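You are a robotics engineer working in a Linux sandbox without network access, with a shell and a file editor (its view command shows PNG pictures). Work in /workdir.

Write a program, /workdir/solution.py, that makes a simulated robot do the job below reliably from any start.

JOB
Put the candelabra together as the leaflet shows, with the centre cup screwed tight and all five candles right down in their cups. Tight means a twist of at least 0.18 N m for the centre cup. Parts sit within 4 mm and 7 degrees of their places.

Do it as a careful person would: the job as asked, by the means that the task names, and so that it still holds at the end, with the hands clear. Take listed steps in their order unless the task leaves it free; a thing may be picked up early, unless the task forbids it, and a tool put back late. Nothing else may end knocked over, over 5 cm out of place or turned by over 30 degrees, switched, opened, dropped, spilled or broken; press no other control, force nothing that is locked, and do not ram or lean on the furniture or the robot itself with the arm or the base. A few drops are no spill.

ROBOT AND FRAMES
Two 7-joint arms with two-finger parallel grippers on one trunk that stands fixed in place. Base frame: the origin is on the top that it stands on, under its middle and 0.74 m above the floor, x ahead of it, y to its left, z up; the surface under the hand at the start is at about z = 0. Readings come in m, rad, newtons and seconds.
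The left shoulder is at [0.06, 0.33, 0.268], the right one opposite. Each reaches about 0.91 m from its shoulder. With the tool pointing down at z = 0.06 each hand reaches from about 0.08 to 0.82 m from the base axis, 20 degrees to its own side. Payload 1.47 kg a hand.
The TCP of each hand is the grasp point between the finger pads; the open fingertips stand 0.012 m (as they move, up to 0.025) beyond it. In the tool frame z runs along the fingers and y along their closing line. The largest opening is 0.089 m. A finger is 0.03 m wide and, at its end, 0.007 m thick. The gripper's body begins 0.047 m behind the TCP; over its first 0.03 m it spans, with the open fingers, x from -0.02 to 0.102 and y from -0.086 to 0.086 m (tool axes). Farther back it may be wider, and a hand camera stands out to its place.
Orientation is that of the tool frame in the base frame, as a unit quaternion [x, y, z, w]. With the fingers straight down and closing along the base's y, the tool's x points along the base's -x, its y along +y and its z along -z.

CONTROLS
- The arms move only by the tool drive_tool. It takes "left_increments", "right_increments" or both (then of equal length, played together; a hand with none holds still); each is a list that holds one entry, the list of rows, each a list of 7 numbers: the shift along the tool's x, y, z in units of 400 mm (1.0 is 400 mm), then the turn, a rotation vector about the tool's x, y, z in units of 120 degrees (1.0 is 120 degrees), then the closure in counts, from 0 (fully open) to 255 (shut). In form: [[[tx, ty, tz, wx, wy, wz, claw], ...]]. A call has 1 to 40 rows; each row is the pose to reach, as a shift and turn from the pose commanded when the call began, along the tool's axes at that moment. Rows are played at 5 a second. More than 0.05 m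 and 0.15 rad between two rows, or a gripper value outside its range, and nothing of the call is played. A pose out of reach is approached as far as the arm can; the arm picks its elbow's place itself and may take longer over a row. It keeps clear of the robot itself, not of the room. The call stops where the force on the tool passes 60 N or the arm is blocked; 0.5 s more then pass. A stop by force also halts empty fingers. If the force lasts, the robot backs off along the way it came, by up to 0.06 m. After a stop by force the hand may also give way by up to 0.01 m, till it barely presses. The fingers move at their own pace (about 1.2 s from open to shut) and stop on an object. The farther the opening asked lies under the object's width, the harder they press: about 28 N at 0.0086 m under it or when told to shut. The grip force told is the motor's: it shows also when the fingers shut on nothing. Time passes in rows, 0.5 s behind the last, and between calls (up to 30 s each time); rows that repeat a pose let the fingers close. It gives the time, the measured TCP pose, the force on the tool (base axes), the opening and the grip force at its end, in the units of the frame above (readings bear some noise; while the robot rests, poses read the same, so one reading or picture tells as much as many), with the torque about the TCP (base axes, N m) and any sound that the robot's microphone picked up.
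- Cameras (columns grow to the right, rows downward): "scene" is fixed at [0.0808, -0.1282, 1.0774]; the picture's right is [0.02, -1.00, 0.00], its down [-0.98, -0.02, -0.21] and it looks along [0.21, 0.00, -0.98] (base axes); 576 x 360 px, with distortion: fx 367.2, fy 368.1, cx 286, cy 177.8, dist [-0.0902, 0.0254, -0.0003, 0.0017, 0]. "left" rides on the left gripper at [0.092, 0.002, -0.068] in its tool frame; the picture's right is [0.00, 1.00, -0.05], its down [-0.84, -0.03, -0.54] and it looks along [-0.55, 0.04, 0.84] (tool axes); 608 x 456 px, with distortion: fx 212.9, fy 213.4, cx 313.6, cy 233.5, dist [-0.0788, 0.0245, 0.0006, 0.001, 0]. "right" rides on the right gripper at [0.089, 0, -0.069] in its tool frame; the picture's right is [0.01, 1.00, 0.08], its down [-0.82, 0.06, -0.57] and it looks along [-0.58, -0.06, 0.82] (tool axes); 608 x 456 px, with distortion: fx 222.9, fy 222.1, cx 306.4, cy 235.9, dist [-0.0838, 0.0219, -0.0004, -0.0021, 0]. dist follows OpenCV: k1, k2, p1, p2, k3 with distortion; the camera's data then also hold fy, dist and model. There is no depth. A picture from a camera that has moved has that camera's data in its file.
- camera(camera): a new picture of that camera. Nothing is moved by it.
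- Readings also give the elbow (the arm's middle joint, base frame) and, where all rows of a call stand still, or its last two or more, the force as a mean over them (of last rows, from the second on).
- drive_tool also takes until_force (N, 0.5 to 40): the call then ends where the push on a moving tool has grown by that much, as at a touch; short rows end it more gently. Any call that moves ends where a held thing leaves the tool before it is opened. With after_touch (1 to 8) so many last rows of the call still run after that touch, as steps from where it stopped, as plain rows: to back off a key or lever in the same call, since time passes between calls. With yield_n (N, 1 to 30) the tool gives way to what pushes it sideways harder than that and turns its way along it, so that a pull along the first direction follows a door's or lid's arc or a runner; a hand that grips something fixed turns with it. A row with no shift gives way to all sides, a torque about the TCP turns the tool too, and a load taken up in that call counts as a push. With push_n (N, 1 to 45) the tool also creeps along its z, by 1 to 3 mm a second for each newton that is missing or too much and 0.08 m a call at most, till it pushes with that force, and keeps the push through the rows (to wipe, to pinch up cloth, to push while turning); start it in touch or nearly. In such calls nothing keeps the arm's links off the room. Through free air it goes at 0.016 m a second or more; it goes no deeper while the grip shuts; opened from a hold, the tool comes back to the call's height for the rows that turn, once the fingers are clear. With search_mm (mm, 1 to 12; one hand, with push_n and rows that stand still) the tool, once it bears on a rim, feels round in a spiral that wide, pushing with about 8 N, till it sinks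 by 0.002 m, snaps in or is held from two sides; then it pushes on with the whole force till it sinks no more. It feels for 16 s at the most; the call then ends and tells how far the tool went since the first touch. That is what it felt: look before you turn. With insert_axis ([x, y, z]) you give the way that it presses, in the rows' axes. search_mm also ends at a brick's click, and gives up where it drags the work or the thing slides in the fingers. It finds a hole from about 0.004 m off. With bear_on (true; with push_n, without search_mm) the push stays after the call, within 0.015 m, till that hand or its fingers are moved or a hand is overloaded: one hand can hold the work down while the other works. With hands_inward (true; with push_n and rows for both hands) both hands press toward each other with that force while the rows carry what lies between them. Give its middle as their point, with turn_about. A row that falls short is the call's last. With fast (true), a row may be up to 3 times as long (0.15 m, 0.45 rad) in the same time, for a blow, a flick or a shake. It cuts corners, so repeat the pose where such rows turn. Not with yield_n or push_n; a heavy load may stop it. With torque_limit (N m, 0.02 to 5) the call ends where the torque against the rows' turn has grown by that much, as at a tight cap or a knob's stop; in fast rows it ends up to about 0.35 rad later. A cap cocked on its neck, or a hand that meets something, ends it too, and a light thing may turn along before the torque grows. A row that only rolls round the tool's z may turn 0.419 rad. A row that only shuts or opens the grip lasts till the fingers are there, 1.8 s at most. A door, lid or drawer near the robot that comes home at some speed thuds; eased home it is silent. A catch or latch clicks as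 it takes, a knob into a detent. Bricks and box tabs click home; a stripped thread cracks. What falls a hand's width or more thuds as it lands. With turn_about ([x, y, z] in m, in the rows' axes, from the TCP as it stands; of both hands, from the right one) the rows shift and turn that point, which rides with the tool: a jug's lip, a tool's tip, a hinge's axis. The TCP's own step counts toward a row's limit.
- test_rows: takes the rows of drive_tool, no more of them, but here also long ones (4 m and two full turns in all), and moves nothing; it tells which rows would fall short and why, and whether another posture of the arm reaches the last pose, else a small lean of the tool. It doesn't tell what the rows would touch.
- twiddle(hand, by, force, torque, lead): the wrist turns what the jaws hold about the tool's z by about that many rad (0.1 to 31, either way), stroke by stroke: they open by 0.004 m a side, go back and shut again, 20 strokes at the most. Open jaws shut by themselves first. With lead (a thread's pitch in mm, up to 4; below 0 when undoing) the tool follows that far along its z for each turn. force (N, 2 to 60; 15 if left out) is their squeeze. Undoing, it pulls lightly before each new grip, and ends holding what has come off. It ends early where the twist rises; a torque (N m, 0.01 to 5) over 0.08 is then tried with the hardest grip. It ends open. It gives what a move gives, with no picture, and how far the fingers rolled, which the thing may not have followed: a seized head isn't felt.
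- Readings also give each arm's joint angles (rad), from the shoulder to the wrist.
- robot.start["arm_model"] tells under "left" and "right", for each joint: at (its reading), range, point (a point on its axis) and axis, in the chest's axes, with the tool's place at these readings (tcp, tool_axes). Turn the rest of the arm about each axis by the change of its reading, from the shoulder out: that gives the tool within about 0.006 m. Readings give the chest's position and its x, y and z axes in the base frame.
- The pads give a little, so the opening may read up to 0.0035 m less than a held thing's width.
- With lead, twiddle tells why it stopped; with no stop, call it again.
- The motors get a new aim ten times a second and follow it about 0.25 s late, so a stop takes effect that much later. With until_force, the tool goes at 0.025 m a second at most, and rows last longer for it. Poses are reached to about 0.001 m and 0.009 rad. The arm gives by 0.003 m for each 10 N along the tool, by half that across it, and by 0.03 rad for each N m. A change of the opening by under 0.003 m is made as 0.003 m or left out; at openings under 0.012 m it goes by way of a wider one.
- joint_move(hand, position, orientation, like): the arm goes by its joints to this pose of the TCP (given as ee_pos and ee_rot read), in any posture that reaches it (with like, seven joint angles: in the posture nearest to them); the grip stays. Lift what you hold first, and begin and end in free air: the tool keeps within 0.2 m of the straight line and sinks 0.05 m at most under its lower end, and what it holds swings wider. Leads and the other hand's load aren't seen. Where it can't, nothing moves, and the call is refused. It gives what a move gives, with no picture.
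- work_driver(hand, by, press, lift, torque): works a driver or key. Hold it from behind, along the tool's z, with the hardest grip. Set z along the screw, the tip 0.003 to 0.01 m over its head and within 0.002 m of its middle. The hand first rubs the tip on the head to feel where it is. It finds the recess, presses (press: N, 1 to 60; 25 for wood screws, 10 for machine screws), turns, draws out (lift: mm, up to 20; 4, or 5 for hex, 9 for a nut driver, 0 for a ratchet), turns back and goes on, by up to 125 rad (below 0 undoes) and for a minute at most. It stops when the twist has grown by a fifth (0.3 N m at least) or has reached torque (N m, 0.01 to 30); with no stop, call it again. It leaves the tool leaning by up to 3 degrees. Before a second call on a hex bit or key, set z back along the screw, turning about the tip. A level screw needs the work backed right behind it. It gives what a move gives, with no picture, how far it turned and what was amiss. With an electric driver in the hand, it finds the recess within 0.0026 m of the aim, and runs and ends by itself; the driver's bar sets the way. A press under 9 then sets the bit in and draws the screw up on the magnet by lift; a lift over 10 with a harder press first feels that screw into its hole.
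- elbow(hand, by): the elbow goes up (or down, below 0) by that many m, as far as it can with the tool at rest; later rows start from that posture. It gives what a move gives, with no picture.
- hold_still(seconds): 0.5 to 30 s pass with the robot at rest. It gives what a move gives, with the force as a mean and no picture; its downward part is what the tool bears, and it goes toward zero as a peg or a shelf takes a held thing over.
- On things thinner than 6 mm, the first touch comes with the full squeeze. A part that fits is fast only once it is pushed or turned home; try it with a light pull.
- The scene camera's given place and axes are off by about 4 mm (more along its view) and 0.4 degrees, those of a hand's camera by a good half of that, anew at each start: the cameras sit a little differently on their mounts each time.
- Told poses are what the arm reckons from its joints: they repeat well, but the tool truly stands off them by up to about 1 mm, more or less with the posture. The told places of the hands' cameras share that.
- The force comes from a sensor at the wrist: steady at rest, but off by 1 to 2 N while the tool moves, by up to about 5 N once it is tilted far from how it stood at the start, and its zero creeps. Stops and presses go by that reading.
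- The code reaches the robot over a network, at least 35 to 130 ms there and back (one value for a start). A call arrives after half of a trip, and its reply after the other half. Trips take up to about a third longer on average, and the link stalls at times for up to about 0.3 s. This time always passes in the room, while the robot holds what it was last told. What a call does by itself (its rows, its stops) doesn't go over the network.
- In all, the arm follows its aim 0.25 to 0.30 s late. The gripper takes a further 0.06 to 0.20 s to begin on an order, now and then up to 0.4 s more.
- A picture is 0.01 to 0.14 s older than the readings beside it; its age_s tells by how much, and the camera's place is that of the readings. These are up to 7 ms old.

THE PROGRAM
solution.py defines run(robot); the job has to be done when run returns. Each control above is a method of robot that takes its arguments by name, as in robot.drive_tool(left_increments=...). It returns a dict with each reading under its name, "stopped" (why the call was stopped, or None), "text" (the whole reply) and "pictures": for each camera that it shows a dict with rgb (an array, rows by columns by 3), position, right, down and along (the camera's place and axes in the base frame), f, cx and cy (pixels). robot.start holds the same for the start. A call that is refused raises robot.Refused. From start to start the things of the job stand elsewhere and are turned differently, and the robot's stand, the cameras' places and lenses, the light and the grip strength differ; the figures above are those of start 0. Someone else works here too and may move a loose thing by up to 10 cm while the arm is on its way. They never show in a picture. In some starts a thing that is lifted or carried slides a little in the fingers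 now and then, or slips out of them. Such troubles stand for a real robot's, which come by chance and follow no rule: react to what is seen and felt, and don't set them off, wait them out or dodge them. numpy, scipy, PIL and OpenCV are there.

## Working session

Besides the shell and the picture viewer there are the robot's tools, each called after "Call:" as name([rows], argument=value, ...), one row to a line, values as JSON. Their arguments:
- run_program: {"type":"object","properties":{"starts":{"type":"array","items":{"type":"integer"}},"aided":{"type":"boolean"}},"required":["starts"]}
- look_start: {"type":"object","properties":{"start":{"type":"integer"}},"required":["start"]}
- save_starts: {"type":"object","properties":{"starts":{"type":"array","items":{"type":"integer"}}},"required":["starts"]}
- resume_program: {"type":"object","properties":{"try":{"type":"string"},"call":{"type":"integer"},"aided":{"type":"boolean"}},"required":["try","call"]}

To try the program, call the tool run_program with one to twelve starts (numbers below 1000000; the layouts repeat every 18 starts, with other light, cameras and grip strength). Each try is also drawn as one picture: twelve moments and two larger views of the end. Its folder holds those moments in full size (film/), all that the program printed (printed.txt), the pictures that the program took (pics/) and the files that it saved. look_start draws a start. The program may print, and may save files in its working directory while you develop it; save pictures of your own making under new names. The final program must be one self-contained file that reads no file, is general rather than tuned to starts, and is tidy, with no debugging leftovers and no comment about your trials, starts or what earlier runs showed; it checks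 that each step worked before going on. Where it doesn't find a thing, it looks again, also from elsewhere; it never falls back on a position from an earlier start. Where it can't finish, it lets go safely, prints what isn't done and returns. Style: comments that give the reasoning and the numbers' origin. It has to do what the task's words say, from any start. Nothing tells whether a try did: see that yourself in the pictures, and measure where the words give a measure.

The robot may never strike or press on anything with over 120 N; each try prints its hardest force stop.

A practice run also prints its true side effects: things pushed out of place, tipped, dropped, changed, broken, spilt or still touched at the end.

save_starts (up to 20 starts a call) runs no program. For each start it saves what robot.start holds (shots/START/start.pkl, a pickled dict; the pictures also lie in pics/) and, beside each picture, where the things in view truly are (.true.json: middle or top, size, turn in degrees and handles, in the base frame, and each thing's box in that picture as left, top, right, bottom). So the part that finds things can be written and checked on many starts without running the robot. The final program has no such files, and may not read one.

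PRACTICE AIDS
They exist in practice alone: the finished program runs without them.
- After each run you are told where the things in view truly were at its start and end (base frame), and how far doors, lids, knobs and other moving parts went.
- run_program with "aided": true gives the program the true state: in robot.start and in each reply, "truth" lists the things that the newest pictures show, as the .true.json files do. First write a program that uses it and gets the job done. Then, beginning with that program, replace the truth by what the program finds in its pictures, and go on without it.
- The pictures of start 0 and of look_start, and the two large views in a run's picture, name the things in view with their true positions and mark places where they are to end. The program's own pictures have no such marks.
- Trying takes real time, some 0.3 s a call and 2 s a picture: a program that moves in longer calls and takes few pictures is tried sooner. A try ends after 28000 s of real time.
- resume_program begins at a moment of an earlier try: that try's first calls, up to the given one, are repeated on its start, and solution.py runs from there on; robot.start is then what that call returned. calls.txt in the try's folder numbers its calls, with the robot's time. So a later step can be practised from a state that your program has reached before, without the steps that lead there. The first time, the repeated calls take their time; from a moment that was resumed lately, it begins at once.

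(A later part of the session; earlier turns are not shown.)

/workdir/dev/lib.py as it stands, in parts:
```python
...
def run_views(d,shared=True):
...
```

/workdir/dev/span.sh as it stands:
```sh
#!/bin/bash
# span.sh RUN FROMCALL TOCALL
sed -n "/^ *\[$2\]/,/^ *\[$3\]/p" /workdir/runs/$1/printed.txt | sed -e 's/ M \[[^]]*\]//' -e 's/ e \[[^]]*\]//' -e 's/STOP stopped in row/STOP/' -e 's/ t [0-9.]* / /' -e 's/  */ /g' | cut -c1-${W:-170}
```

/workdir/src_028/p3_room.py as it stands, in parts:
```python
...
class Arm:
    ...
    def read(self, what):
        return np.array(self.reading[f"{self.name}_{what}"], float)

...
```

```bash
cd /workdir && head -1 runs/035_start206/printed.txt; dev/span.sh 033_start201 186 200 | cut -c1-200; grep -v "^    \[" runs/033_start201/printed.txt | grep "look" | sed -n 30,60p | tr '\n' ' '; python3 - <<'E'
exec(open('dev/lib.py').read())
V,M,L=run_views('runs/033_start201')
sel=[v for v in V if 185<v.entry['call']<270]
for v in sel:
    print(v.index,v.entry['call'],[(t['centre'],t['yaw'],t['tilt'],t['foot_top_z']) for t in v.truth or [] if t['name']=='long branch'])
ims=[v.rgb[:,:,::-1] for v in sel][:16]
while len(ims)%4: ims.append(ims[0]*0)
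cv2.imwrite('/tmp/a.png',cv2.resize(np.vstack([np.hstack(ims[i:i+4]) for i in range(0,len(ims),4)]),None,fx=0.8,fy=0.8,interpolation=cv2.INTER_AREA))
E
```

```text
first stopped in row 1 (left hand): the force on the tool passed its limit at 60 N (the readings are from after the stop); the commanded pose is now the measured one [-3.6, -3.7, 6.2] [-0.8, -1.9, 0.4] [0.3867, -0.1565, 0.1873]
 [186] move<let_go<set_down l [399.7 -87.1 82.9] yaw -112.5 lean 40.8 F [1.6 0.4 0.3] op 51.9 q [ 1.1 0.8 0. 1.4 -0.5 1.5 2.5] 
* ==== advance long branch after call 186 [snap 6]
* plan #0 long branch left slant -0 cost 0.14 from [ 0.42 -0.04 -0. ]/0 to [ 0.33 -0.26 0.09]/0 fit (0.9s)
 [187] open_to<take<pick l [399.9 -86.9 82.8] yaw -112.5 lean 40.8 F [1.7 0.3 0.4] op 51.9 q [ 1.1 0.8 0. 1.4 -0.5 1.5 2.5] 
 [188] travel<take<pick l [420.1 -39.9 86.8] yaw -112.3 lean 0.0 F [0.6 1.1 0.4] op 51.9 q [ 0.8 0.3 0. 2. -0. 0.8 2. ] 
 [189] look 51 left
* track long branch 0.73 err [-0.9 -0.4 0.3] yaw 0.4 tilt 0.0/0 (0.1s)
 [190] feel<take<pick l [420.2 -39.9 26.8] yaw -112.3 lean 0.0 F [0.7 1.2 0.8] op 51.9 q [ 0.8 0.5 0. 2.1 -0. 0.6 2. ] 
 [191] open_to<take<pick l [420.4 -39.9 26.9] yaw -112.7 lean 0.0 F [0.4 1. 0.4] op 32.1 q [ 0.8 0.5 0. 2.1 -0. 0.6 2. ] 
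 [192] move<pick<advance l [419.8 -39.5 86.6] yaw -112.7 lean 0.0 F [-0.1 1.4 -0.6] op 32.1 q [ 0.8 0.3 0. 2. -0. 0.8 2. ] 
 TROUBLE the long branch slipped out of the left hand [snap 7]
* ==== recover long branch after call 193 [snap 8]
 [194] open_to<free_hands<recover l [420.1 -39.3 171.7] yaw -112.7 lean 0.0 F [0.2 1.1 0.3] op 20.0 q [ 0.8 0.2 0. 2. -0. 1. 2. ] 
 [195] feel<free_hands<recover l [420.5 -39.3 232. ] yaw -112.8 lean 0.0 F [0.5 1.3 0.2] op 20.0 q [ 0.8 0.2 0. 1.8 -0. 1.1 2. ] 
 [196] travel<park<make_room l [420.6 -39.1 420.4] yaw -112.8 lean 0.2 F [0.3 1.1 0. ] op 20.0 q [ 0.8 0.2 0. 1.2 -0. 1.7 2. ] 
 [197] travel<park<make_room l [290. 330.3 419.7] yaw -179.9 lean 0.3 F [0.5 1.1 0.4] op 20.0 q [ 0. -0.8 -0. 2.1 0. 1.8 0. ] 
 [198] travel<park<make_room l [290.4 329.9 340. ] yaw -179.8 lean 0.1 F [0.2 1.2 0.7] op 20.0 q [ 0. -0.9 -0. 2.4 0. 1.6 0. ] 
 [199] travel<look_at<<genexpr> r [ 361.5 -464.8 336.5] yaw 149.7 lean 0.3 F [ 0. 0. -0.1] op 88.3 q [-0.4 -0.5 0. 2.2 0. 1.4 0.1] 
 [200] travel<look_at<<genexpr> r [ 391.7 -259.4 332.2] yaw 180.0 lean 0.2 F [0.1 0.2 0. ] op 88.3 q [ 0.2 -0.5 0. 2.2 0. 1.4 0.2] 
  [93] look 29 left   [95] look 30 left   [98] look 31 left   [104] look 32 right   [106] look 33 right   [108] look 34 right   [113] look 35 right   [116] look 36 right   [118] look 37 right   [120] look 38 right   [122] look 39 right   [125] look 40 right   [130] look 41 left   [132] look 42 left   [135] look 43 left   [142] look 44 right   [150] look 45 left   [152] look 46 left   [159] look 47 left   [166] look 48 left   [177] look 49 left   [182] look 50 left   [189] look 51 left   [201] look 52 right   [208] look 53 left   [210] look 54 left   [212] look 55 left   [215] look 56 left   [217] look 57 left   [219] look 58 left   [224] look 59 right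 51 189 [([0.421, -0.039, 0.02], -113.0, 0, [-0.001, 0.041])]
52 201 []
53 208 []
54 210 []
55 212 []
56 215 []
57 217 []
58 219 []
59 224 []
60 229 []
61 232 []
62 236 []
63 241 []
64 243 []
65 245 []
66 248 []
67 250 []
68 254 []
69 259 []
70 265 []
```

View /tmp/a.png

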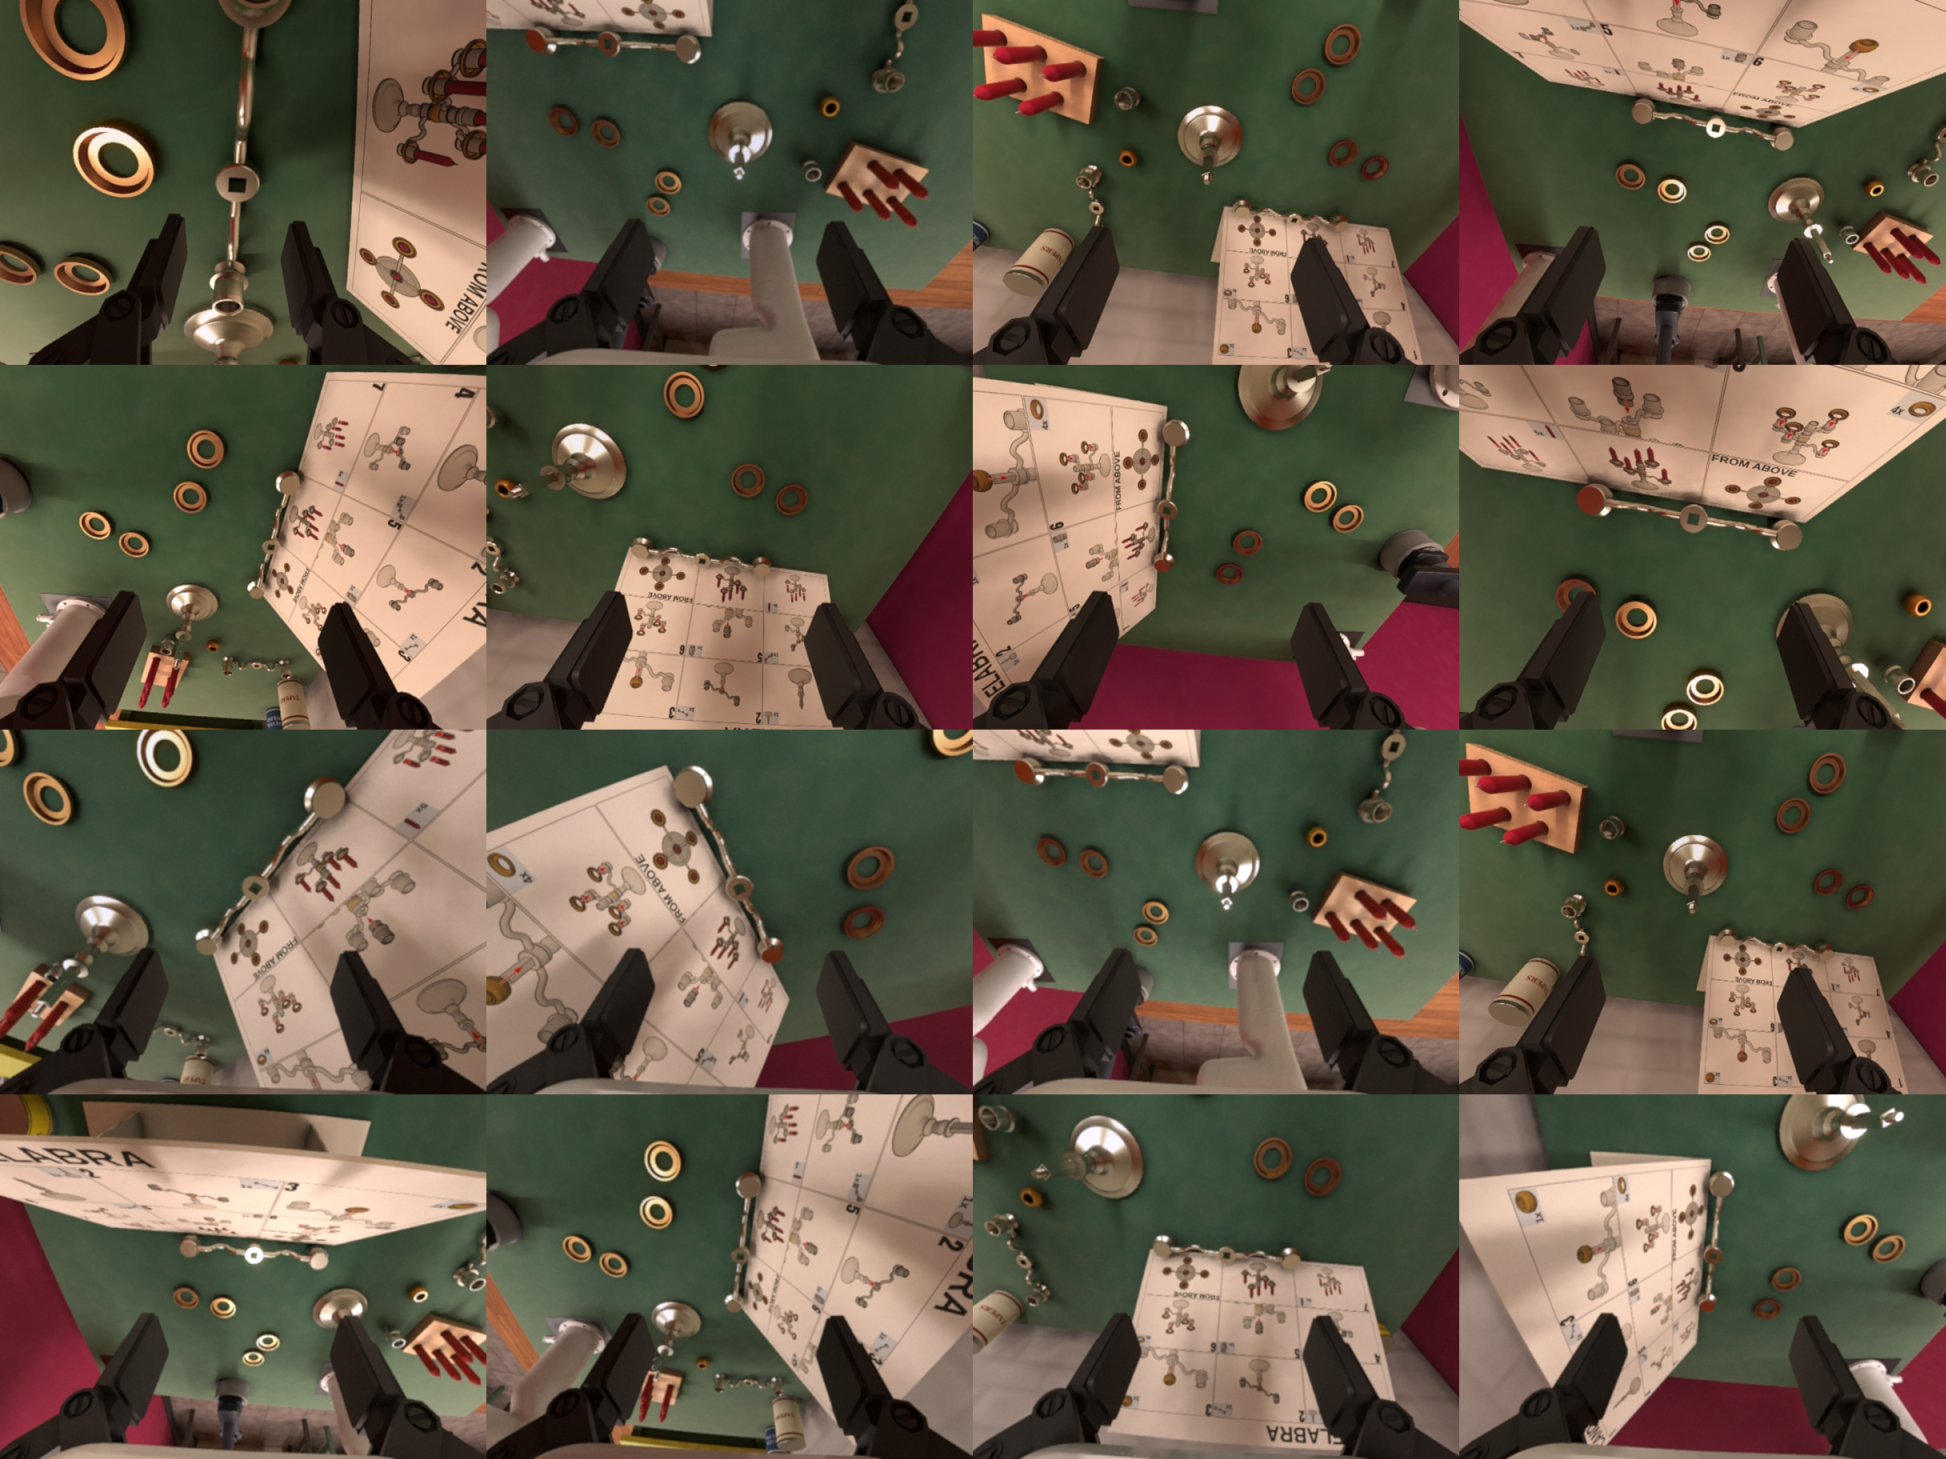

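```bash
cd /workdir && cat src/p1_shapes.py src/p4_find.py
```

```text
"""Assemble the candelabra with two arms and their hand cameras."""
import collections
import contextlib
import copy
import itertools
from functools import cache, cached_property

import cv2
import numpy as np
from scipy import ndimage
from scipy.spatial import ConvexHull, cKDTree
from scipy.spatial.transform import Rotation

MM = 0.001
DEG = np.pi / 180
X, Y, Z = np.eye(3)
inv = np.linalg.inv


# ---------------------------------------------------------------------------
# Poses: 4 x 4 matrices, or stacks of them
# ---------------------------------------------------------------------------

def norm(v):
    return np.linalg.norm(v, axis=-1)


def unit(v):
    return v / (norm(v)[..., None] + 1e-12)


def wrap(angle, period=2 * np.pi):
    return (angle + period / 2) % period - period / 2


def heading(v):
    return np.arctan2(v[..., 1], v[..., 0])


def shift(v):
    v = np.asarray(v, float)
    pose = np.tile(np.eye(4), v.shape[:-1] + (1, 1))
    pose[..., :3, 3] = v
    return pose


def turn(axis, angle=1.0):
    vector = np.asarray(angle, float)[..., None] * axis
    pose = shift(0 * vector)
    pose[..., :3, :3] = Rotation.from_rotvec(vector.reshape(-1, 3)).as_matrix().reshape(vector.shape + (3,))
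    return pose


def place(pose):
    return pose[..., :3, 3]


def rotvec(pose):
    return Rotation.from_matrix(pose[..., :3, :3]).as_rotvec()


def carry(pose, points):
    """Points given in the frame of a pose, seen from outside."""
    return points @ np.swapaxes(pose[..., :3, :3], -1, -2) + (place(pose)[:, None] if pose.ndim == 3 else place(pose))


def about(point, motion):
    """The motion with its turn made about this point."""
    return shift(point) @ motion @ shift(-point)


def apart(a, b):
    """How far two poses differ; a turn counts as at 0.1 m from their origin."""
    error = inv(a) @ b
    return np.maximum(norm(place(error)), 0.1 * norm(rotvec(error)))


def lattice(*axes):
    return np.stack(np.meshgrid(*axes, indexing="ij"), -1).reshape(-1, len(axes))


def span(reach, step):
    """Steps to both sides of zero."""
    count = round(reach / step)
    return np.arange(-count, count + 1) * step


# ---------------------------------------------------------------------------
# Shapes of the parts, in mm. A body is a pair: its edge elements (point,
# tangent, the normals of the two faces that meet there) and a test for inside.
# ---------------------------------------------------------------------------

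PITCH = 1.5  # mm between edge elements, some 3 px at working distance
FACETS = 48  # such a polygon lies within 0.2 % of its circle


def stations(a, b):
    count = max(1, round(norm(b - a) / PITCH))
    return a + (b - a) * (np.arange(count)[:, None] + 0.5) / count


def elements(*columns):
    return np.stack(np.broadcast_arrays(*columns), -2).reshape(-1, 4, 3)


def spun(vectors, axis, count, phase=0.0):
    """Copies of the vectors, evenly spread round the axis."""
    return carry(turn(axis, (np.arange(count) + phase) * 2 * np.pi / count), np.atleast_2d(vectors))


def sleeve(points, tangent, normal, axis):
    """Lengthwise elements of a round face; the two that the view grazes form its outline."""
    return elements(spun(points, axis, FACETS), spun(tangent, axis, FACETS),
                    spun(normal, axis, FACETS, -0.5), spun(normal, axis, FACETS, 0.5))


def turned(profile, x=0.0):
    """A body of revolution about the upright through x. Its (radius, height) corners run up the outside."""
    corners = np.array([(r, 0, z) for r, z in profile], float)
    following = np.roll(corners, -1, 0)
    normals = np.cross(Y, unit(following - corners))
    edges = []
    for a, b, before, after in zip(corners, following, np.roll(normals, 1, 0), normals):
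        if a[0] > 0:
            edges.append(elements(*(spun(v, Z, round(2 * np.pi * a[0] / PITCH)) for v in (a, Y, before, after))))
        if a[0] + b[0] > 0 and abs(b[2] - a[2]) > PITCH:
            edges.append(sleeve(stations(a, b), unit(b - a), after, Z))
    edges = np.concatenate(edges)
    edges[:, 0, 0] += x
    section = np.zeros((2000, 3000), np.uint8)  # at 0.1 mm
    cv2.fillPoly(section, [np.round(np.array(profile) * 10).astype(np.int32)], 1)
    return edges, lambda px, py, pz: section[(pz * 10).astype(int), (np.hypot(px - x, py) * 10).astype(int)] > 0


def tube(path, radius):
    """A round rod along (x, z) corners."""
    corners = np.array([(x, 0, z) for x, z in path], float)
    edges, core = [], []
    for a, b in zip(corners, corners[1:]):
        core.append(stations(a, b))
        edges.append(sleeve(core[-1] - a + radius * Y, unit(b - a), Y, unit(b - a)))
        edges[-1][:, 0] += a
    core = cKDTree(np.concatenate(core)[:, ::2])
    return np.concatenate(edges), lambda px, py, pz: (
        np.hypot(core.query(np.stack(np.broadcast_arrays(px, pz), -1))[0], py) < radius)


def square(side, bottom, top, hole=False):
    """A square post, or a square hole, round the z axis."""
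    edges, sign = [], -1 if hole else 1
    for out, along in ((X, Y), (Y, -X), (-X, -Y), (-Y, X)):
        a, b = (out - along) * side / 2, (out + along) * side / 2
        edges += [elements(stations(a + top * Z, b + top * Z), along, Z, sign * out),
                  elements(stations(a + bottom * Z, b + bottom * Z), along, sign * Z, sign * out),
                  elements(stations(b + bottom * Z, b + top * Z), Z, sign * out, sign * along)]
    return np.concatenate(edges), lambda px, py, pz: (
        (np.maximum(abs(px), abs(py)) < side / 2) & (pz > bottom) & (pz < top))


class Shape:
    """A part's form in metres, with its origin in the middle of its underside and z up."""

    def __init__(self, name, colour, bodies, hole=None):
        self.name, self.colour = name, colour
        edges = np.concatenate([body[0] for body in bodies + [hole] if body])
        low, high = np.floor(edges[:, 0].min(0)), np.ceil(edges[:, 0].max(0))
        cells = np.ix_(*(np.arange(a, b) + 0.5 for a, b in zip(low, high)))
        solid = np.any([inside(*cells) for _, inside in bodies], axis=0)
        self.solid = np.pad(solid & ~hole[1](*cells) if hole else solid, 1)
        self.low, self.high = low * MM, high * MM
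        self.middle, self.radius = (self.low + self.high) / 2, norm(self.high - self.low) / 2
        self.points, self.tangents, self.normals = edges[:, 0] * MM, edges[:, 1], edges[:, 2:]
        self.crease = (edges[:, 2] * edges[:, 3]).sum(1) < np.cos(35 * DEG)
        skin = np.argwhere(self.solid & ~ndimage.binary_erosion(self.solid))
        self.cloud = (skin[np.unique(skin // 5, axis=0, return_index=True)[1]] - 0.5) * MM + self.low

    def contains(self, points):
        cells = ((points - self.low) / MM + 1).astype(int).clip(0, np.array(self.solid.shape) - 1)
        return self.solid[cells[..., 0], cells[..., 1], cells[..., 2]]

    def blocks(self, points, eye):
        """Which sight lines from the points to the eye pass through the part (all in its own frame)."""
        enter, leave = cross_box(points, eye, self.low, self.high)
        hit = enter < leave
        steps = enter[hit, None] + (leave - enter)[hit, None] * np.linspace(0, 1, round(self.high[2] / (1.5 * MM)) + 20)
        hit[hit] = self.contains(points[hit, None] + steps[..., None] * (eye - points[hit])[:, None]).any(1)
        return hit


def cross_box(points, eye, low, high):
    """Shares of the way from each point to the eye at which it enters and leaves a box."""
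    a, b = (low - points) / (eye - points + 1e-12), (high - points) / (eye - points + 1e-12)
    return np.minimum(a, b).max(-1).clip(0, None), np.maximum(a, b).min(-1).clip(None, 1)


# The profiles were traced from close side views of the parts, rectified to scale.
SOCKET = [(0, 0), (14, 0), (16, 2.4), (9, 7), (9, 11), (19, 15.8), (19, 17.8), (14.1, 17.8), (14.1, 42), (12.1, 42),
          (10.8, 40.4), (10.8, 22), (0, 22)]


def branch(name, arm):
    """A hub with a square hole and a candle socket on each side, arm mm from its middle."""
    bend = [(15, 8), (0.28 * arm, 8), (0.43 * arm, 23), (0.51 * arm, 25), (0.59 * arm, 23), (0.74 * arm, 8), (arm - 9, 8)]
    bodies = [turned([(0, 0), (15, 0), (16, 1), (16, 15), (15, 16), (0, 16)])]
    for side in (-1, 1):
        bodies += [turned(SOCKET, side * arm), tube([(side * x, z) for x, z in bend], 4.5)]
    return Shape(name, "silver", bodies, square(12.6, 0, 16, hole=True))


LONG, SHORT = branch("long branch", 115), branch("short branch", 85)
FOOT = Shape("foot", "silver", [
    turned([(0, 0), (60, 0), (60, 5), (47, 14), (19, 27), (11, 40), (16, 46), (10, 56), (12, 72), (9, 86), (16, 90),
            (16, 95), (0, 95)]),
    square(11.3, 95, 148.5), turned([(0, 148), (3.8, 148), (3.8, 161), (0, 161)])])
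BEAD = Shape("bead", "gold", [turned([
    (9.6, 0), (13, 0), (16.3, 3), (17.9, 7), (18.5, 11), (17.9, 15), (16.3, 19), (13, 22), (9.6, 22), (8.7, 21),
    (8.7, 1)])])
CUP = Shape("centre cup", "silver", [turned([
    (4, 0), (12, 0), (12, 14), (17, 18), (17, 23), (14, 26), (14, 46), (12, 46), (10.8, 44.4), (10.8, 26), (0, 26),
    (0, 16), (4, 16)])])
PAN = Shape("drip pan", "gold", [turned([(14.8, 0), (23, 0), (28, 4.5), (28, 10.7), (24.8, 10.7), (22, 3.7), (14.8, 3.7)])])
CANDLE = Shape("candle", "red", [turned([(0, 0), (10.5, 0), (10.5, 88), (3, 100), (0, 100)])])


# ---------------------------------------------------------------------------
# Finding the parts
# ---------------------------------------------------------------------------

UPRIGHT, LYING, INVERTED = np.eye(4), turn(X, np.pi / 2), turn(X, np.pi)
# How each part can rest, and the turn about the vertical after which it looks the same from afar (0: round).
TOPPLED = [(turn(X, roll * DEG), 2 * np.pi) for roll in (77.5, 101.5)]  # a branch rocks over its sockets' flanges
RESTS = {FOOT: [(UPRIGHT, 0)],
         LONG: [(UPRIGHT, np.pi), *TOPPLED],
         SHORT: [(UPRIGHT, np.pi), *TOPPLED],
         CANDLE: [(UPRIGHT, 0)] + [(LYING @ turn(X, prop), 2 * np.pi) for prop in (0, 0.3, -0.3)],  # one end on the block
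         PAN: [(UPRIGHT, 0), (INVERTED, 0)],
         CUP: [(UPRIGHT, 0), (INVERTED, 0), (LYING, 2 * np.pi)],
         BEAD: [(UPRIGHT, 0), (LYING, np.pi)]}


def rested(shape, poses, level):
    """The poses raised or lowered till the part's lowest point is at that level."""
    return shift((level - carry(poses, shape.points)[..., 2].min(-1))[..., None] * Z) @ poses


def may_be(colour, tints):
    """Which tints may be of that colour. The ranges overlap, since hues and light vary."""
    # Redness is about 0.65 for wax and 0.05 for metal; yellowness about 0.75 for brass and 0.3 for silver.
    redness, yellowness = tints[..., 0] - 0.4 * tints[..., 1], tints[..., 1]
    return {"red": redness > 0.32, "gold": (redness < 0.45) & (yellowness > 0.42),
            "silver": (redness < 0.3) & (yellowness < 0.65)}[colour]


def has_its_colour(thing, views):
    spots = np.concatenate([sample(np.dstack([view.tints, view.cloth]), view.project(thing.cloud)) for view in views])
    return spots[:, 3].mean() < 0.7 and may_be(thing.shape.colour, np.median(spots[spots[:, 3] < 0.8], 0))


class Plan:
    """The table from above: where do the pictures agree that something stands, and where something red?"""

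    CELL = 0.003

    def __init__(self, table, views, known):
        self.table = table
        xs, ys = 0.38 + span(0.48, self.CELL), span(0.85, self.CELL)
        self.cells = lattice(xs, ys, [table.level]).reshape(len(xs), len(ys), 3)
        within = table.inset(self.cells) > 0.02  # the foot of a wall is no part
        for shoulder in table.shoulders:
            within &= norm((self.cells - shoulder)[..., :2]) > table.BASE
        for thing in known:  # left out, so that a part right beside one still stands out
            low = thing.cloud[thing.cloud[:, 2] < table.level + 0.045]
            near = norm((self.cells - thing.middle)[..., :2]) < thing.shape.radius + 0.01
            within[near] &= cKDTree(low[:, :2]).query(self.cells[near][:, :2])[0] > 5 * MM
        # One slice cuts all that lies on the table, two more cut standing candles.
        points = self.cells[within] + np.array([0.01, 0.035, 0.09])[:, None, None] * Z
        votes = np.zeros(points.shape)
        for view in views:
            pixels = view.project(points)
            framed = view.frames(pixels) & (unit(view.eye - points)[..., 2] > 0.5)  # cloth is hard to tell at a low angle
            column, row = pixels[framed].round().astype(int).T
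            votes[framed] += np.c_[np.ones(len(row)), view.cloth[row, column], may_be("red", view.tints[row, column])]
        bare, red = np.moveaxis(votes[..., 1:] / (votes[..., :1] + 0.1), -1, 0)
        seen = votes[..., 0] > 0
        solid = seen * (1 - 2.5 * bare).clip(0, None)
        layers = np.zeros((4, len(xs), len(ys)), np.float32)
        layers[:, within] = seen[0], solid[0], (solid * red)[0], (solid * red)[1:].min(0)
        self.seen, self.solid, self.red_low, self.red_high = layers

    def proposals(self, shape, rest, period, count):
        """The poses at which the part's footprint is best filled and set off from its surroundings, with that contrast."""
        poses = rested(shape, turn(Z, np.arange(0, period or 1e-3, 0.008 / shape.radius)) @ rest @ shift(-shape.middle), 0)
        half = int(shape.radius / self.CELL) + 8
        # Shadows and blur widen what isn't cloth by about two cells.
        layer, halo = (self.solid, 2.3) if shape is not CANDLE else (self.red_low if period else self.red_high, 1)
        scores = []
        for points in carry(poses, shape.points):
            outside = np.ones((2 * half + 1,) * 2, bool)
            outside[tuple((points[:, :2].T / self.CELL).round().astype(int) + half)] = False
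            inner = ndimage.binary_fill_holes(ndimage.distance_transform_edt(outside) <= halo)
            ring = ndimage.binary_dilation(inner, iterations=3) & ~inner
            filled, beset, seen = (cv2.filter2D(image, -1, mask / mask.sum())
                                   for image, mask in ((layer, inner), (layer, ring), (self.seen, ring)))
            scores.append(filled - beset / (seen + 0.05))
        best = ndimage.gaussian_filter(np.max(scores, 0), 1)
        peaks = (best == ndimage.maximum_filter(best, 9)) & (best > 0.1)
        order = np.argsort(-best[peaks])[:count]
        return zip(shift(self.cells[peaks][order]) @ poses[np.argmax(scores, 0)[peaks][order]], best[peaks][order])


def fineness(view, point):
    """Pixels to a metre at that point."""
    return view.focal[0] / norm(point - view.eye)


def clearest(thing, views, count):
    """The views that show the thing whole and largest."""
    def merit(view):
        return (view.shows(thing.cloud).mean() - 0.5) * fineness(view, thing.middle) * unit(view.eye - thing.middle)[2]

    merits = np.array([merit(view) for view in views])
    return [views[i] for i in np.argsort(-merits)[:count] if merits[i] > 0]


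def seek(group, views, reach, swing=0.0, others=()):
    """Shift the group along the table and turn it about the vertical to where it agrees best, coarse to fine."""
    pixel = 1 / max(fineness(view, group[0].middle) for view in views)
    radius = max(thing.shape.radius for thing in group)
    while reach > 1.5 * pixel:
        step = max(reach / 8, pixel)
        x, y, yaw = lattice(span(reach, step), span(reach, step), span(swing, 2 * step / radius)).T
        motions = shift(np.c_[x, y, 0 * x]) @ about(group[0].middle, turn(Z, yaw))
        best = motions[agreement(group, views, motions, others, blur=0.5 * step / pixel, most=150).argmax()]
        for thing in group:
            thing.pose = best @ thing.pose
        reach, swing = 1.4 * step, min(swing, 3 * step / radius)


def track(group, views, others, reach, swing=0.0):
    """Fit things that rest on the table anew, near where they were. Tells how well they agree then."""
    if group[0].shape is CANDLE:  # its lower end may be hidden in the block
        views = [view.near(carry(group[0].pose, 0.1 * Z), 0.075) for view in views]
    seek(group, views, reach, swing, others)
    refine(group, views, [2 * MM, 2 * MM, 0, 0, 0, min(swing, 3 * DEG)], others, reaches=(2.5, 1.5))
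    return agreement(group, views, others=others)[0]


def prop_up(thing, views, others):
    """Fit a thing that may lean on another, by ever smaller random trials. Tells how well it agrees then."""
    shape, chance = thing.shape, np.random.default_rng(0)
    levers = np.sqrt(shape.radius ** 2 - (shape.high - shape.middle) ** 2)
    for reach in np.array([9, 7, 5, 3, 2]) * MM:
        trials = reach * chance.normal(size=(1500, 6)) * np.linspace(0, 1, 1500)[:, None] ** 0.2
        poses = shift(trials[:, :3] * (0.5, 0.5, 1)) @ thing.pose @ about(shape.middle, turn(trials[:, 3:] / levers))
        blur = 0.3 * reach * fineness(views[0], thing.middle)
        thing.pose = poses[agreement([thing], views, poses @ inv(thing.pose), others, blur, most=150).argmax()]
    refine([thing], views, np.r_[[MM] * 3, MM / levers], others, frame=thing.pose @ shift(shape.middle), reaches=(2.5, 1.5))
    return track([thing], views, others, 0)


def hugs(thing, others):
    """Whether a thing lies so close to another that it may be no more than that one's edges."""
    tree = cKDTree(thing.cloud)
    return any(norm((other.middle - thing.middle)[:2]) < 0.015 or (tree.query(other.cloud)[0] < 3 * MM).sum() > 12
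               for other in others if other is not thing)


def pierces(thing, others):
    """Whether a thing reaches into another, by more than the few points that may where they touch."""
    def sunk(a, b):
        return b.shape.contains(carry(inv(b.pose), a.cloud)).sum()

    return any(sunk(thing, other) + sunk(other, thing) > 12 for other in others)


def candidates(shape, plan, views, others):
    """Things of this shape that the pictures may show, with their agreement, the likeliest first."""
    found = []
    for rest, period in RESTS[shape]:
        for pose, contrast in plan.proposals(shape, rest, period, 4 if shape.radius > 0.08 else 20):
            thing = Thing(shape, pose)
            shown = clearest(thing, views, 4)
            if shown and has_its_colour(thing, shown):
                seek([thing], shown, 0.012, 0.016 / shape.radius if period else 0)
                # From afar a pan looks the same either way up; upright is the likelier.
                score = agreement([thing], shown)[0] - 0.15 * (rest is INVERTED)
                # Where the map shows something tall, it is more likely a tin; among candles, a corner of their block.
                on_block = any(t.shape is CANDLE and norm((t.middle - thing.middle)[:2]) < 0.035 for t in others)
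                doubt = plan.table.height_at(thing.middle) / 2 + 0.3 * hugs(thing, others) + 0.1 * on_block
                found.append((score + 0.3 * contrast - doubt, score, thing))
    return [(score, thing) for _, score, thing in sorted(found, key=lambda entry: -entry[0])]
```

```bash
cd /workdir && cat src/p5_look.py; sed -n 1,40p src/p2_edges.py
```

```text
# ---------------------------------------------------------------------------
# Looking round
# ---------------------------------------------------------------------------

KIT = {LONG: 1, SHORT: 1, PAN: 4, BEAD: 1, CANDLE: 5, CUP: 1}
BRANCHES = (LONG, SHORT)
# The least agreement at which a part counts as seen: well over half of what it gives in its true place.
SEEN = {FOOT: 0.3, LONG: 0.3, SHORT: 0.3, PAN: 0.5, BEAD: 0.42, CANDLE: 0.47, CUP: 0.28}
STUD_TOP = 0.161


def upright(thing):
    return thing.pose[2, 2] > 0.9


def round_from_above(thing):
    return thing.shape not in BRANCHES and abs(thing.pose[2, 2]) > 0.9


def plumb(arm, point):
    """The tool at that point, straight down and rolled as it is now."""
    return shift(point) @ turn(Z, heading(arm.pose[:3, 1]) - np.pi / 2) @ DOWN


class Lookout(Planner):
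    """Finds the parts and keeps their places up to date."""

    def __init__(self, robot):
        super().__init__(robot)
        self.foot, self.built = None, []  # built: the foot and all that is on it

    def look_round(self):
        """Roll each hand on the spot, to learn how far the table extends before the arms go anywhere."""
        for arm in self.arms:
            start = arm.pose
            for roll in (110 * DEG, -110 * DEG):
                with contextlib.suppress(NoWay):
                    self.travel(arm, start @ turn(Z, roll), yielding=True)
                    self.table.carve(arm.look())

    def survey(self, again):
        """Pictures of the whole table; each time again they are taken from another side."""
        views, bearing = [], again * 2.1 if again else None
        for arm in self.arms[::-1]:
            for row, y in enumerate((0.09, 0.29, 0.5)):
                for x in (0.58, 0.38, 0.18)[::(-1) ** row]:
                    point = np.array([x, np.sign(arm.shoulder[1]) * y, self.table.level])
                    if self.table.inset(point) > 0:
                        views.append(self.look_at(point, 0.4, [arm], bearing) or self.look_at(point, 0.45, None, bearing))
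        return [view for view in views if view]

    def circle(self, point, distances, arms=None):
        """Pictures of a point from all round, one for each distance."""
        views = (self.look_at(point, distance, arms, 2 * np.pi * index / len(distances))
                 for index, distance in enumerate(distances))
        return [view for view in views if view]

    def identify(self, thing):
        """Tell from close by how a part lies, and how well it agrees then."""
        shape, others = thing.shape, [t for t in self.things if t is not thing]
        close = max(0.2, 2 * shape.radius)
        views = self.circle(thing.middle, [close] * 3) or self.circle(thing.middle, [close + 0.1] * 3)
        stride, swing = (np.pi, 6 * DEG) if shape in BRANCHES else (60 * DEG, 30 * DEG)  # a branch's line is plain from afar
        fits = []
        for rest, period in RESTS[shape] if views else ():
            for yaw in heading(thing.pose[:3, 0]) + np.arange(0, period or 1, stride):
                pose = shift(thing.middle) @ turn(Z, yaw) @ rest @ shift(-shape.middle)
                guess = Thing(shape, rested(shape, pose, self.table.level))
                # The rarer ways to lie have to fit clearly better. Candles are mostly propped up, by their block.
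                doubt = 0.06 * (rest is INVERTED)
                fits.append((track([guess], views, others, 0.024, swing * bool(period)), doubt, copy.copy(guess)))
                if shape is not FOOT and fits[-1][0] > 0.4 * max(fit[0] for fit in fits):
                    fits.append((prop_up(guess, views, others), doubt + 0.1 * (shape is not CANDLE), guess))
        possible = [(score, doubt, guess.pose) for score, doubt, guess in fits
                    if guess.cloud[:, 2].min() > self.table.level - 3 * MM and not pierces(guess, others)]
        score, _, thing.pose = max(possible, key=lambda fit: fit[0] - fit[1], default=(0, 0, thing.pose))
        return score

    def find(self, wanted, views, fallen=False):
        """Those parts of the wanted shapes that the pictures show; they join the known things."""
        plan, found = Plan(self.table, views, self.things), []
        for shape in (shape for shape in (FOOT, *KIT) if shape in wanted):
            count, refuted = wanted.count(shape), []
            for score, thing in candidates(shape, plan, views, self.things):
                if count == 0 or len(refuted) == 4:
                    break
                # A fallen part may lie on one of another kind.
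                if score < SEEN[shape] / 3 or hugs(thing, refuted + [t for t in self.things if t.shape is shape or not fallen]):
                    continue
                proposal = copy.copy(thing)
                self.things.append(thing)
                if fallen or shape is CUP or score < SEEN[shape] or not upright(thing):
                    score = self.identify(thing)
                elif shape is CANDLE:  # the holes of its block end 4 mm above the table
                    thing.pose = shift(4 * MM * Z) @ thing.pose
                if score < SEEN[shape] + 0.15 * hugs(thing, self.things):
                    self.things.remove(thing)
                    refuted.append(proposal)
                else:
                    self.table.claim(thing)
                    found.append(thing)
                    count -= 1
        return found

    def has_strayed(self, thing, views):
        """Whether the pictures show that a thing is gone from its place. If it was only nudged, they are followed."""
        shown, others, nudged = clearest(thing, views, 4), [t for t in self.things if t is not thing], copy.copy(thing)
        if len(shown) < 2:
            return False
        score = track([nudged], shown, others, 0.012, 0 if round_from_above(thing) else 0.012 / thing.shape.radius)
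        if score > SEEN[thing.shape] and apart(nudged.pose, thing.pose) > 5 * MM:
            thing.pose = nudged.pose
        return score < 0.8 * SEEN[thing.shape]

    def find_again(self, thing):
        """The pose of a thing that isn't where it was: look close by first, then all over the table."""
        last = thing.middle * (1, 1, 0) + self.table.level * Z
        for attempt in range(4):
            # While the hands look for it, it stays among the obstacles.
            views = self.survey(attempt - 1) if attempt else self.circle(last, [0.42] * 4)
            # In falling, it may have knocked others out of place.
            lost = [thing] + [t for t in self.things if t not in self.built + [thing]
                              and (attempt or norm(t.middle - last) < 0.3) and self.has_strayed(t, views)]
            everything, poses = self.things, {}
            self.things = [t for t in everything if t not in lost + self.built * (thing is self.foot)]
            try:
                found = self.find([t.shape for t in lost], views, fallen=thing is not self.foot)
            finally:
                self.things = everything
            for old, new in sorted(itertools.product(lost, found), key=lambda pair: norm(pair[0].middle - pair[1].middle)):
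                if old.shape is new.shape and old not in poses and new in found:
                    poses[old] = new.pose
                    found.remove(new)
            for stray in lost[1:]:
                stray.pose = poses.get(stray, stray.pose)
            if thing in poses:
                return poses[thing]
        raise Hopeless(f"the {thing.shape.name} is nowhere to be seen")

    def sight_post(self, views):
        """Find which way the foot's square post faces."""
        post = [view.near(carry(self.foot.pose, 0.125 * Z), 0.03) for view in views]
        poses = self.foot.pose @ turn(Z, np.arange(-45, 45, 3) * DEG)
        scores = [agreement([Thing(FOOT, pose)], post)[0] for pose in poses]
        self.foot.pose = poses[ndimage.gaussian_filter1d(scores, 1, mode="wrap").argmax()]
        refine([self.foot], post, [0, 0, 0, 0, 0, 2 * DEG], reaches=(2, 1.5))

    def circle_post(self, arms=None):
        """Five sides, so that each picture sees the square at another angle."""
        return self.circle(carry(self.foot.pose, 0.13 * Z), (0.22, 0.15, 0.22, 0.15, 0.22), arms)

    def feel_level(self, arm):
        """Touch the foot's stud with the shut fingers: that gives the table's level."""
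        over = plumb(arm, carry(self.foot.pose, (STUD_TOP + fingertip(0)) * Z))
        self.travel(arm, shift(0.02 * Z) @ over)
        arm.open_to(0)
        touched = arm.feel(shift(-0.008 * Z) @ over, 2, step=MM)
        level = place(arm.pose)[2] - fingertip(0) - STUD_TOP
        arm.move(shift(0.03 * Z) @ over)
        if not touched:
            raise Trouble("the foot's stud is not where it was seen")
        self.table.level, self.foot.pose = level, rested(FOOT, self.foot.pose, level)

    def calibrate(self):
        """Learn how each hand's camera sits, from pictures all round the foot."""
        foot, taken = self.foot, []
        for arm in sorted(self.arms, key=lambda arm: norm(arm.shoulder - foot.middle)):
            arm.mount.error = np.eye(4)
            views = self.circle_post([arm])
            if len(views) < 2:
                continue
            seek([foot], views, 0.012)
            for _ in range(2):
                refine([foot], views, [5 * MM, 5 * MM, 5 * MM * (not taken), 0, 0, 0], mount=arm.mount, reaches=(5, 3, 2, 1.5))
                if not taken:
                    self.sight_post(views)
            if min(agreement([foot], [view])[0] for view in views) < SEEN[FOOT]:
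                raise Trouble("the foot can't be made out clearly")
            if not taken:
                self.feel_level(arm)
                refine([foot], views, [2 * MM, 2 * MM, 0, 0, 0, 0], mount=arm.mount)
            taken += views
        self.sight_post(taken)

    def missing(self):
        return [shape for shape, count in KIT.items() for _ in range(count - sum(t.shape is shape for t in self.things))]

    def take_stock(self):
        """Find the foot, calibrate on it, then find the other parts."""
        views = [arm.first_view for arm in self.arms]
        self.look_round()
        for again in range(4):
            with contextlib.suppress(Trouble):
                views = self.survey(again) + views * (again == 0)
                if not self.built:
                    self.things = []
                    for self.foot in self.find([FOOT], views):
                        self.calibrate()
                        self.built = [self.foot]
                if self.built and len(self.missing()) == len(self.find(self.missing(), views)):
                    return
        raise Hopeless("not found: " + ", ".join(shape.name for shape in (self.missing() if self.built else [FOOT])))

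    def sight_stand(self, views):
        """Bring the place of the foot and all on it up to date. Tells whether it is still about there."""
        if not views:
            return False
        before = [thing.pose for thing in self.built]
        seek(self.built, views, 0.012, others=self.things)
        for thing in self.built:
            if thing.shape in BRANCHES:  # each has 6 degrees of play to either side on the post
                group = [thing] + [t for t in self.built if abs(carry(inv(thing.pose), t.middle)[0]) > 0.05]
                swings = about(thing.middle, turn(Z, span(14 * DEG, 0.5 * DEG)))
                best = swings[agreement(group, views, swings, self.things, blur=1).argmax()]
                for member in group:
                    member.pose = best @ member.pose
                refine(group, views, [0, 0, 0, 0, 0, DEG], self.things, reaches=(2.5, 1.5))
        if track(self.built, views, self.things, 0, DEG * (len(self.built) > 1)) > SEEN[FOOT]:
            return True
        for thing, pose in zip(self.built, before):
            thing.pose = pose
        return False

    def regain_stand(self):
        """Make sure of the stand's place after a mishap, which may have shifted or turned it."""
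        if self.sight_stand(self.circle(self.foot.middle, [0.35] * 2)):
            return
        motion = shift(place(self.find_again(self.foot)) - place(self.foot.pose))
        for thing in self.built:
            thing.pose = motion @ thing.pose
        bare = len(self.built) == 1
        views = self.circle_post() if bare else self.circle(self.foot.middle, [0.35] * 3)
        if views:
            track(self.built, views, self.things, 0.004, 0 if bare else np.pi)
        if not self.sight_stand(views):
            raise Trouble("the foot can't be made out clearly")
        if bare:
            self.sight_post(views)


# ---------------------------------------------------------------------------
# The hand, as boxes in the tool frame
# ---------------------------------------------------------------------------

WIDEST = 0.0888


def fingertip(opening):
    """How far the fingertips stand beyond the TCP: they swing on 55 mm links."""
    return np.sqrt(0.055 ** 2 - (opening / 2 - 0.009) ** 2) - 0.0297


def hand_boxes(opening):
    """Low and high corners; the first six boxes are the fingers."""
    half, tip = opening / 2, fingertip(opening)
    finger = np.array([[(-0.016, half, tip - 0.036), (0.016, half + 0.012, tip)],
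                       [(-0.016, half - 0.003, tip - 0.05), (0.016, half + 0.024, tip - 0.036)],
                       [(-0.016, half - 0.003, -0.09), (0.016, half + 0.04, tip - 0.05)]])
    body = [[(-0.029, -0.052, -0.15), (0.029, 0.052, -0.047)],
            [(-0.04, -0.045, -0.29), (0.04, 0.045, -0.14)],  # wrist
            [(0.07, -0.016, -0.1), (0.112, 0.016, -0.06)],  # camera
            [(0.03, -0.006, -0.13), (0.08, 0.006, -0.085)],  # its bracket
            [(-0.055, -0.016, -0.12), (-0.03, 0.016, -0.084)]]  # the box on the hand's back
    return np.concatenate([finger, np.sort(finger * (1, -1, 1), axis=1), body])


# ---------------------------------------------------------------------------
# Pictures, and fitting the shapes to their edges. Polished metal takes any
# colour from its surroundings, so places are measured by edges alone.
# ---------------------------------------------------------------------------

class Thing:
    def __init__(self, shape, pose):
        self.shape, self.pose = shape, pose

    @property
    def middle(self):
        return carry(self.pose, self.shape.middle)
```

```bash
cd /workdir && grep -n "TROUBLE\|\* plan\|====" runs/033_start100/printed.txt | sed -n '/slipped/,$p' | cut -c1-330 | head -40
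```

```text
358:  TROUBLE the drip pan slipped out of the right hand [snap 9]
359:* ==== recover drip pan after call 286 [snap 10]
392:* ==== advance drip pan after call 314 [snap 11]
393:  TROUBLE neither hand gets at the drip pan [snap 12]
394:* ==== recover drip pan after call 314 [snap 13]
411:  TROUBLE the right arm refused a move: it found no way there; nothing moved [snap 14]
432:* ==== advance drip pan after call 346 [snap 15]
433:  TROUBLE neither hand gets at the drip pan [snap 16]
434:* ==== recover drip pan after call 346 [snap 17]
451:  TROUBLE the right arm refused a move: it found no way there; nothing moved [snap 18]
472:* ==== advance drip pan after call 378 [snap 19]
473:  TROUBLE neither hand gets at the drip pan [snap 20]
474:* ==== recover drip pan after call 378 [snap 21]
491:  TROUBLE the right arm refused a move: it found no way there; nothing moved [snap 22]
512:* ==== advance drip pan after call 410 [snap 23]
513:  TROUBLE neither hand gets at the drip pan [snap 24]
514:* ==== recover drip pan after call 410 [snap 25]
531:  TROUBLE the right arm refused a move: it found no way there; nothing moved [snap 26]
552:* ==== advance drip pan after call 442 [snap 27]
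553:  TROUBLE neither hand gets at the drip pan [snap 28]
554:* ==== recover drip pan after call 442 [snap 29]
571:  TROUBLE the right arm refused a move: it found no way there; nothing moved [snap 30]
592:* ==== advance drip pan after call 474 [snap 31]
593:  TROUBLE neither hand gets at the drip pan [snap 32]
594:* ==== recover drip pan after call 474 [snap 33]
611:  TROUBLE the right arm refused a move: it found no way there; nothing moved [snap 34]
616:  TROUBLE the right arm refused a move: it found no way there; nothing moved [snap 35]
630:* ==== advance drip pan after call 503 [snap 36]
631:* plan #5 drip pan right slant -12 cost 3.81 from [ 0.17  0.24 -0.  ]/0 to [0.26 0.25 0.11]/0 fit (1.4s)
636:  TROUBLE the right arm refused a move: it found no way there; nothing moved [snap 37]
637:* ==== recover drip pan after call 507 [snap 38]
654:  TROUBLE the right arm refused a move: it found no way there; nothing moved [snap 39]
675:* ==== advance drip pan after call 539 [snap 40]
676:  TROUBLE neither hand gets at the drip pan [snap 41]
677:* ==== recover drip pan after call 539 [snap 42]
694:  TROUBLE the right arm refused a move: it found no way there; nothing moved [snap 43]
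715:* ==== advance drip pan after call 571 [snap 44]
716:* plan #5 drip pan right slant -12 cost 4.18 from [ 0.17  0.24 -0.  ]/0 to [0.26 0.25 0.11]/0 fit (1.3s)
721:  TROUBLE the right arm refused a move: it found no way there; nothing moved [snap 45]
722:* ==== recover drip pan after call 575 [snap 46]
```

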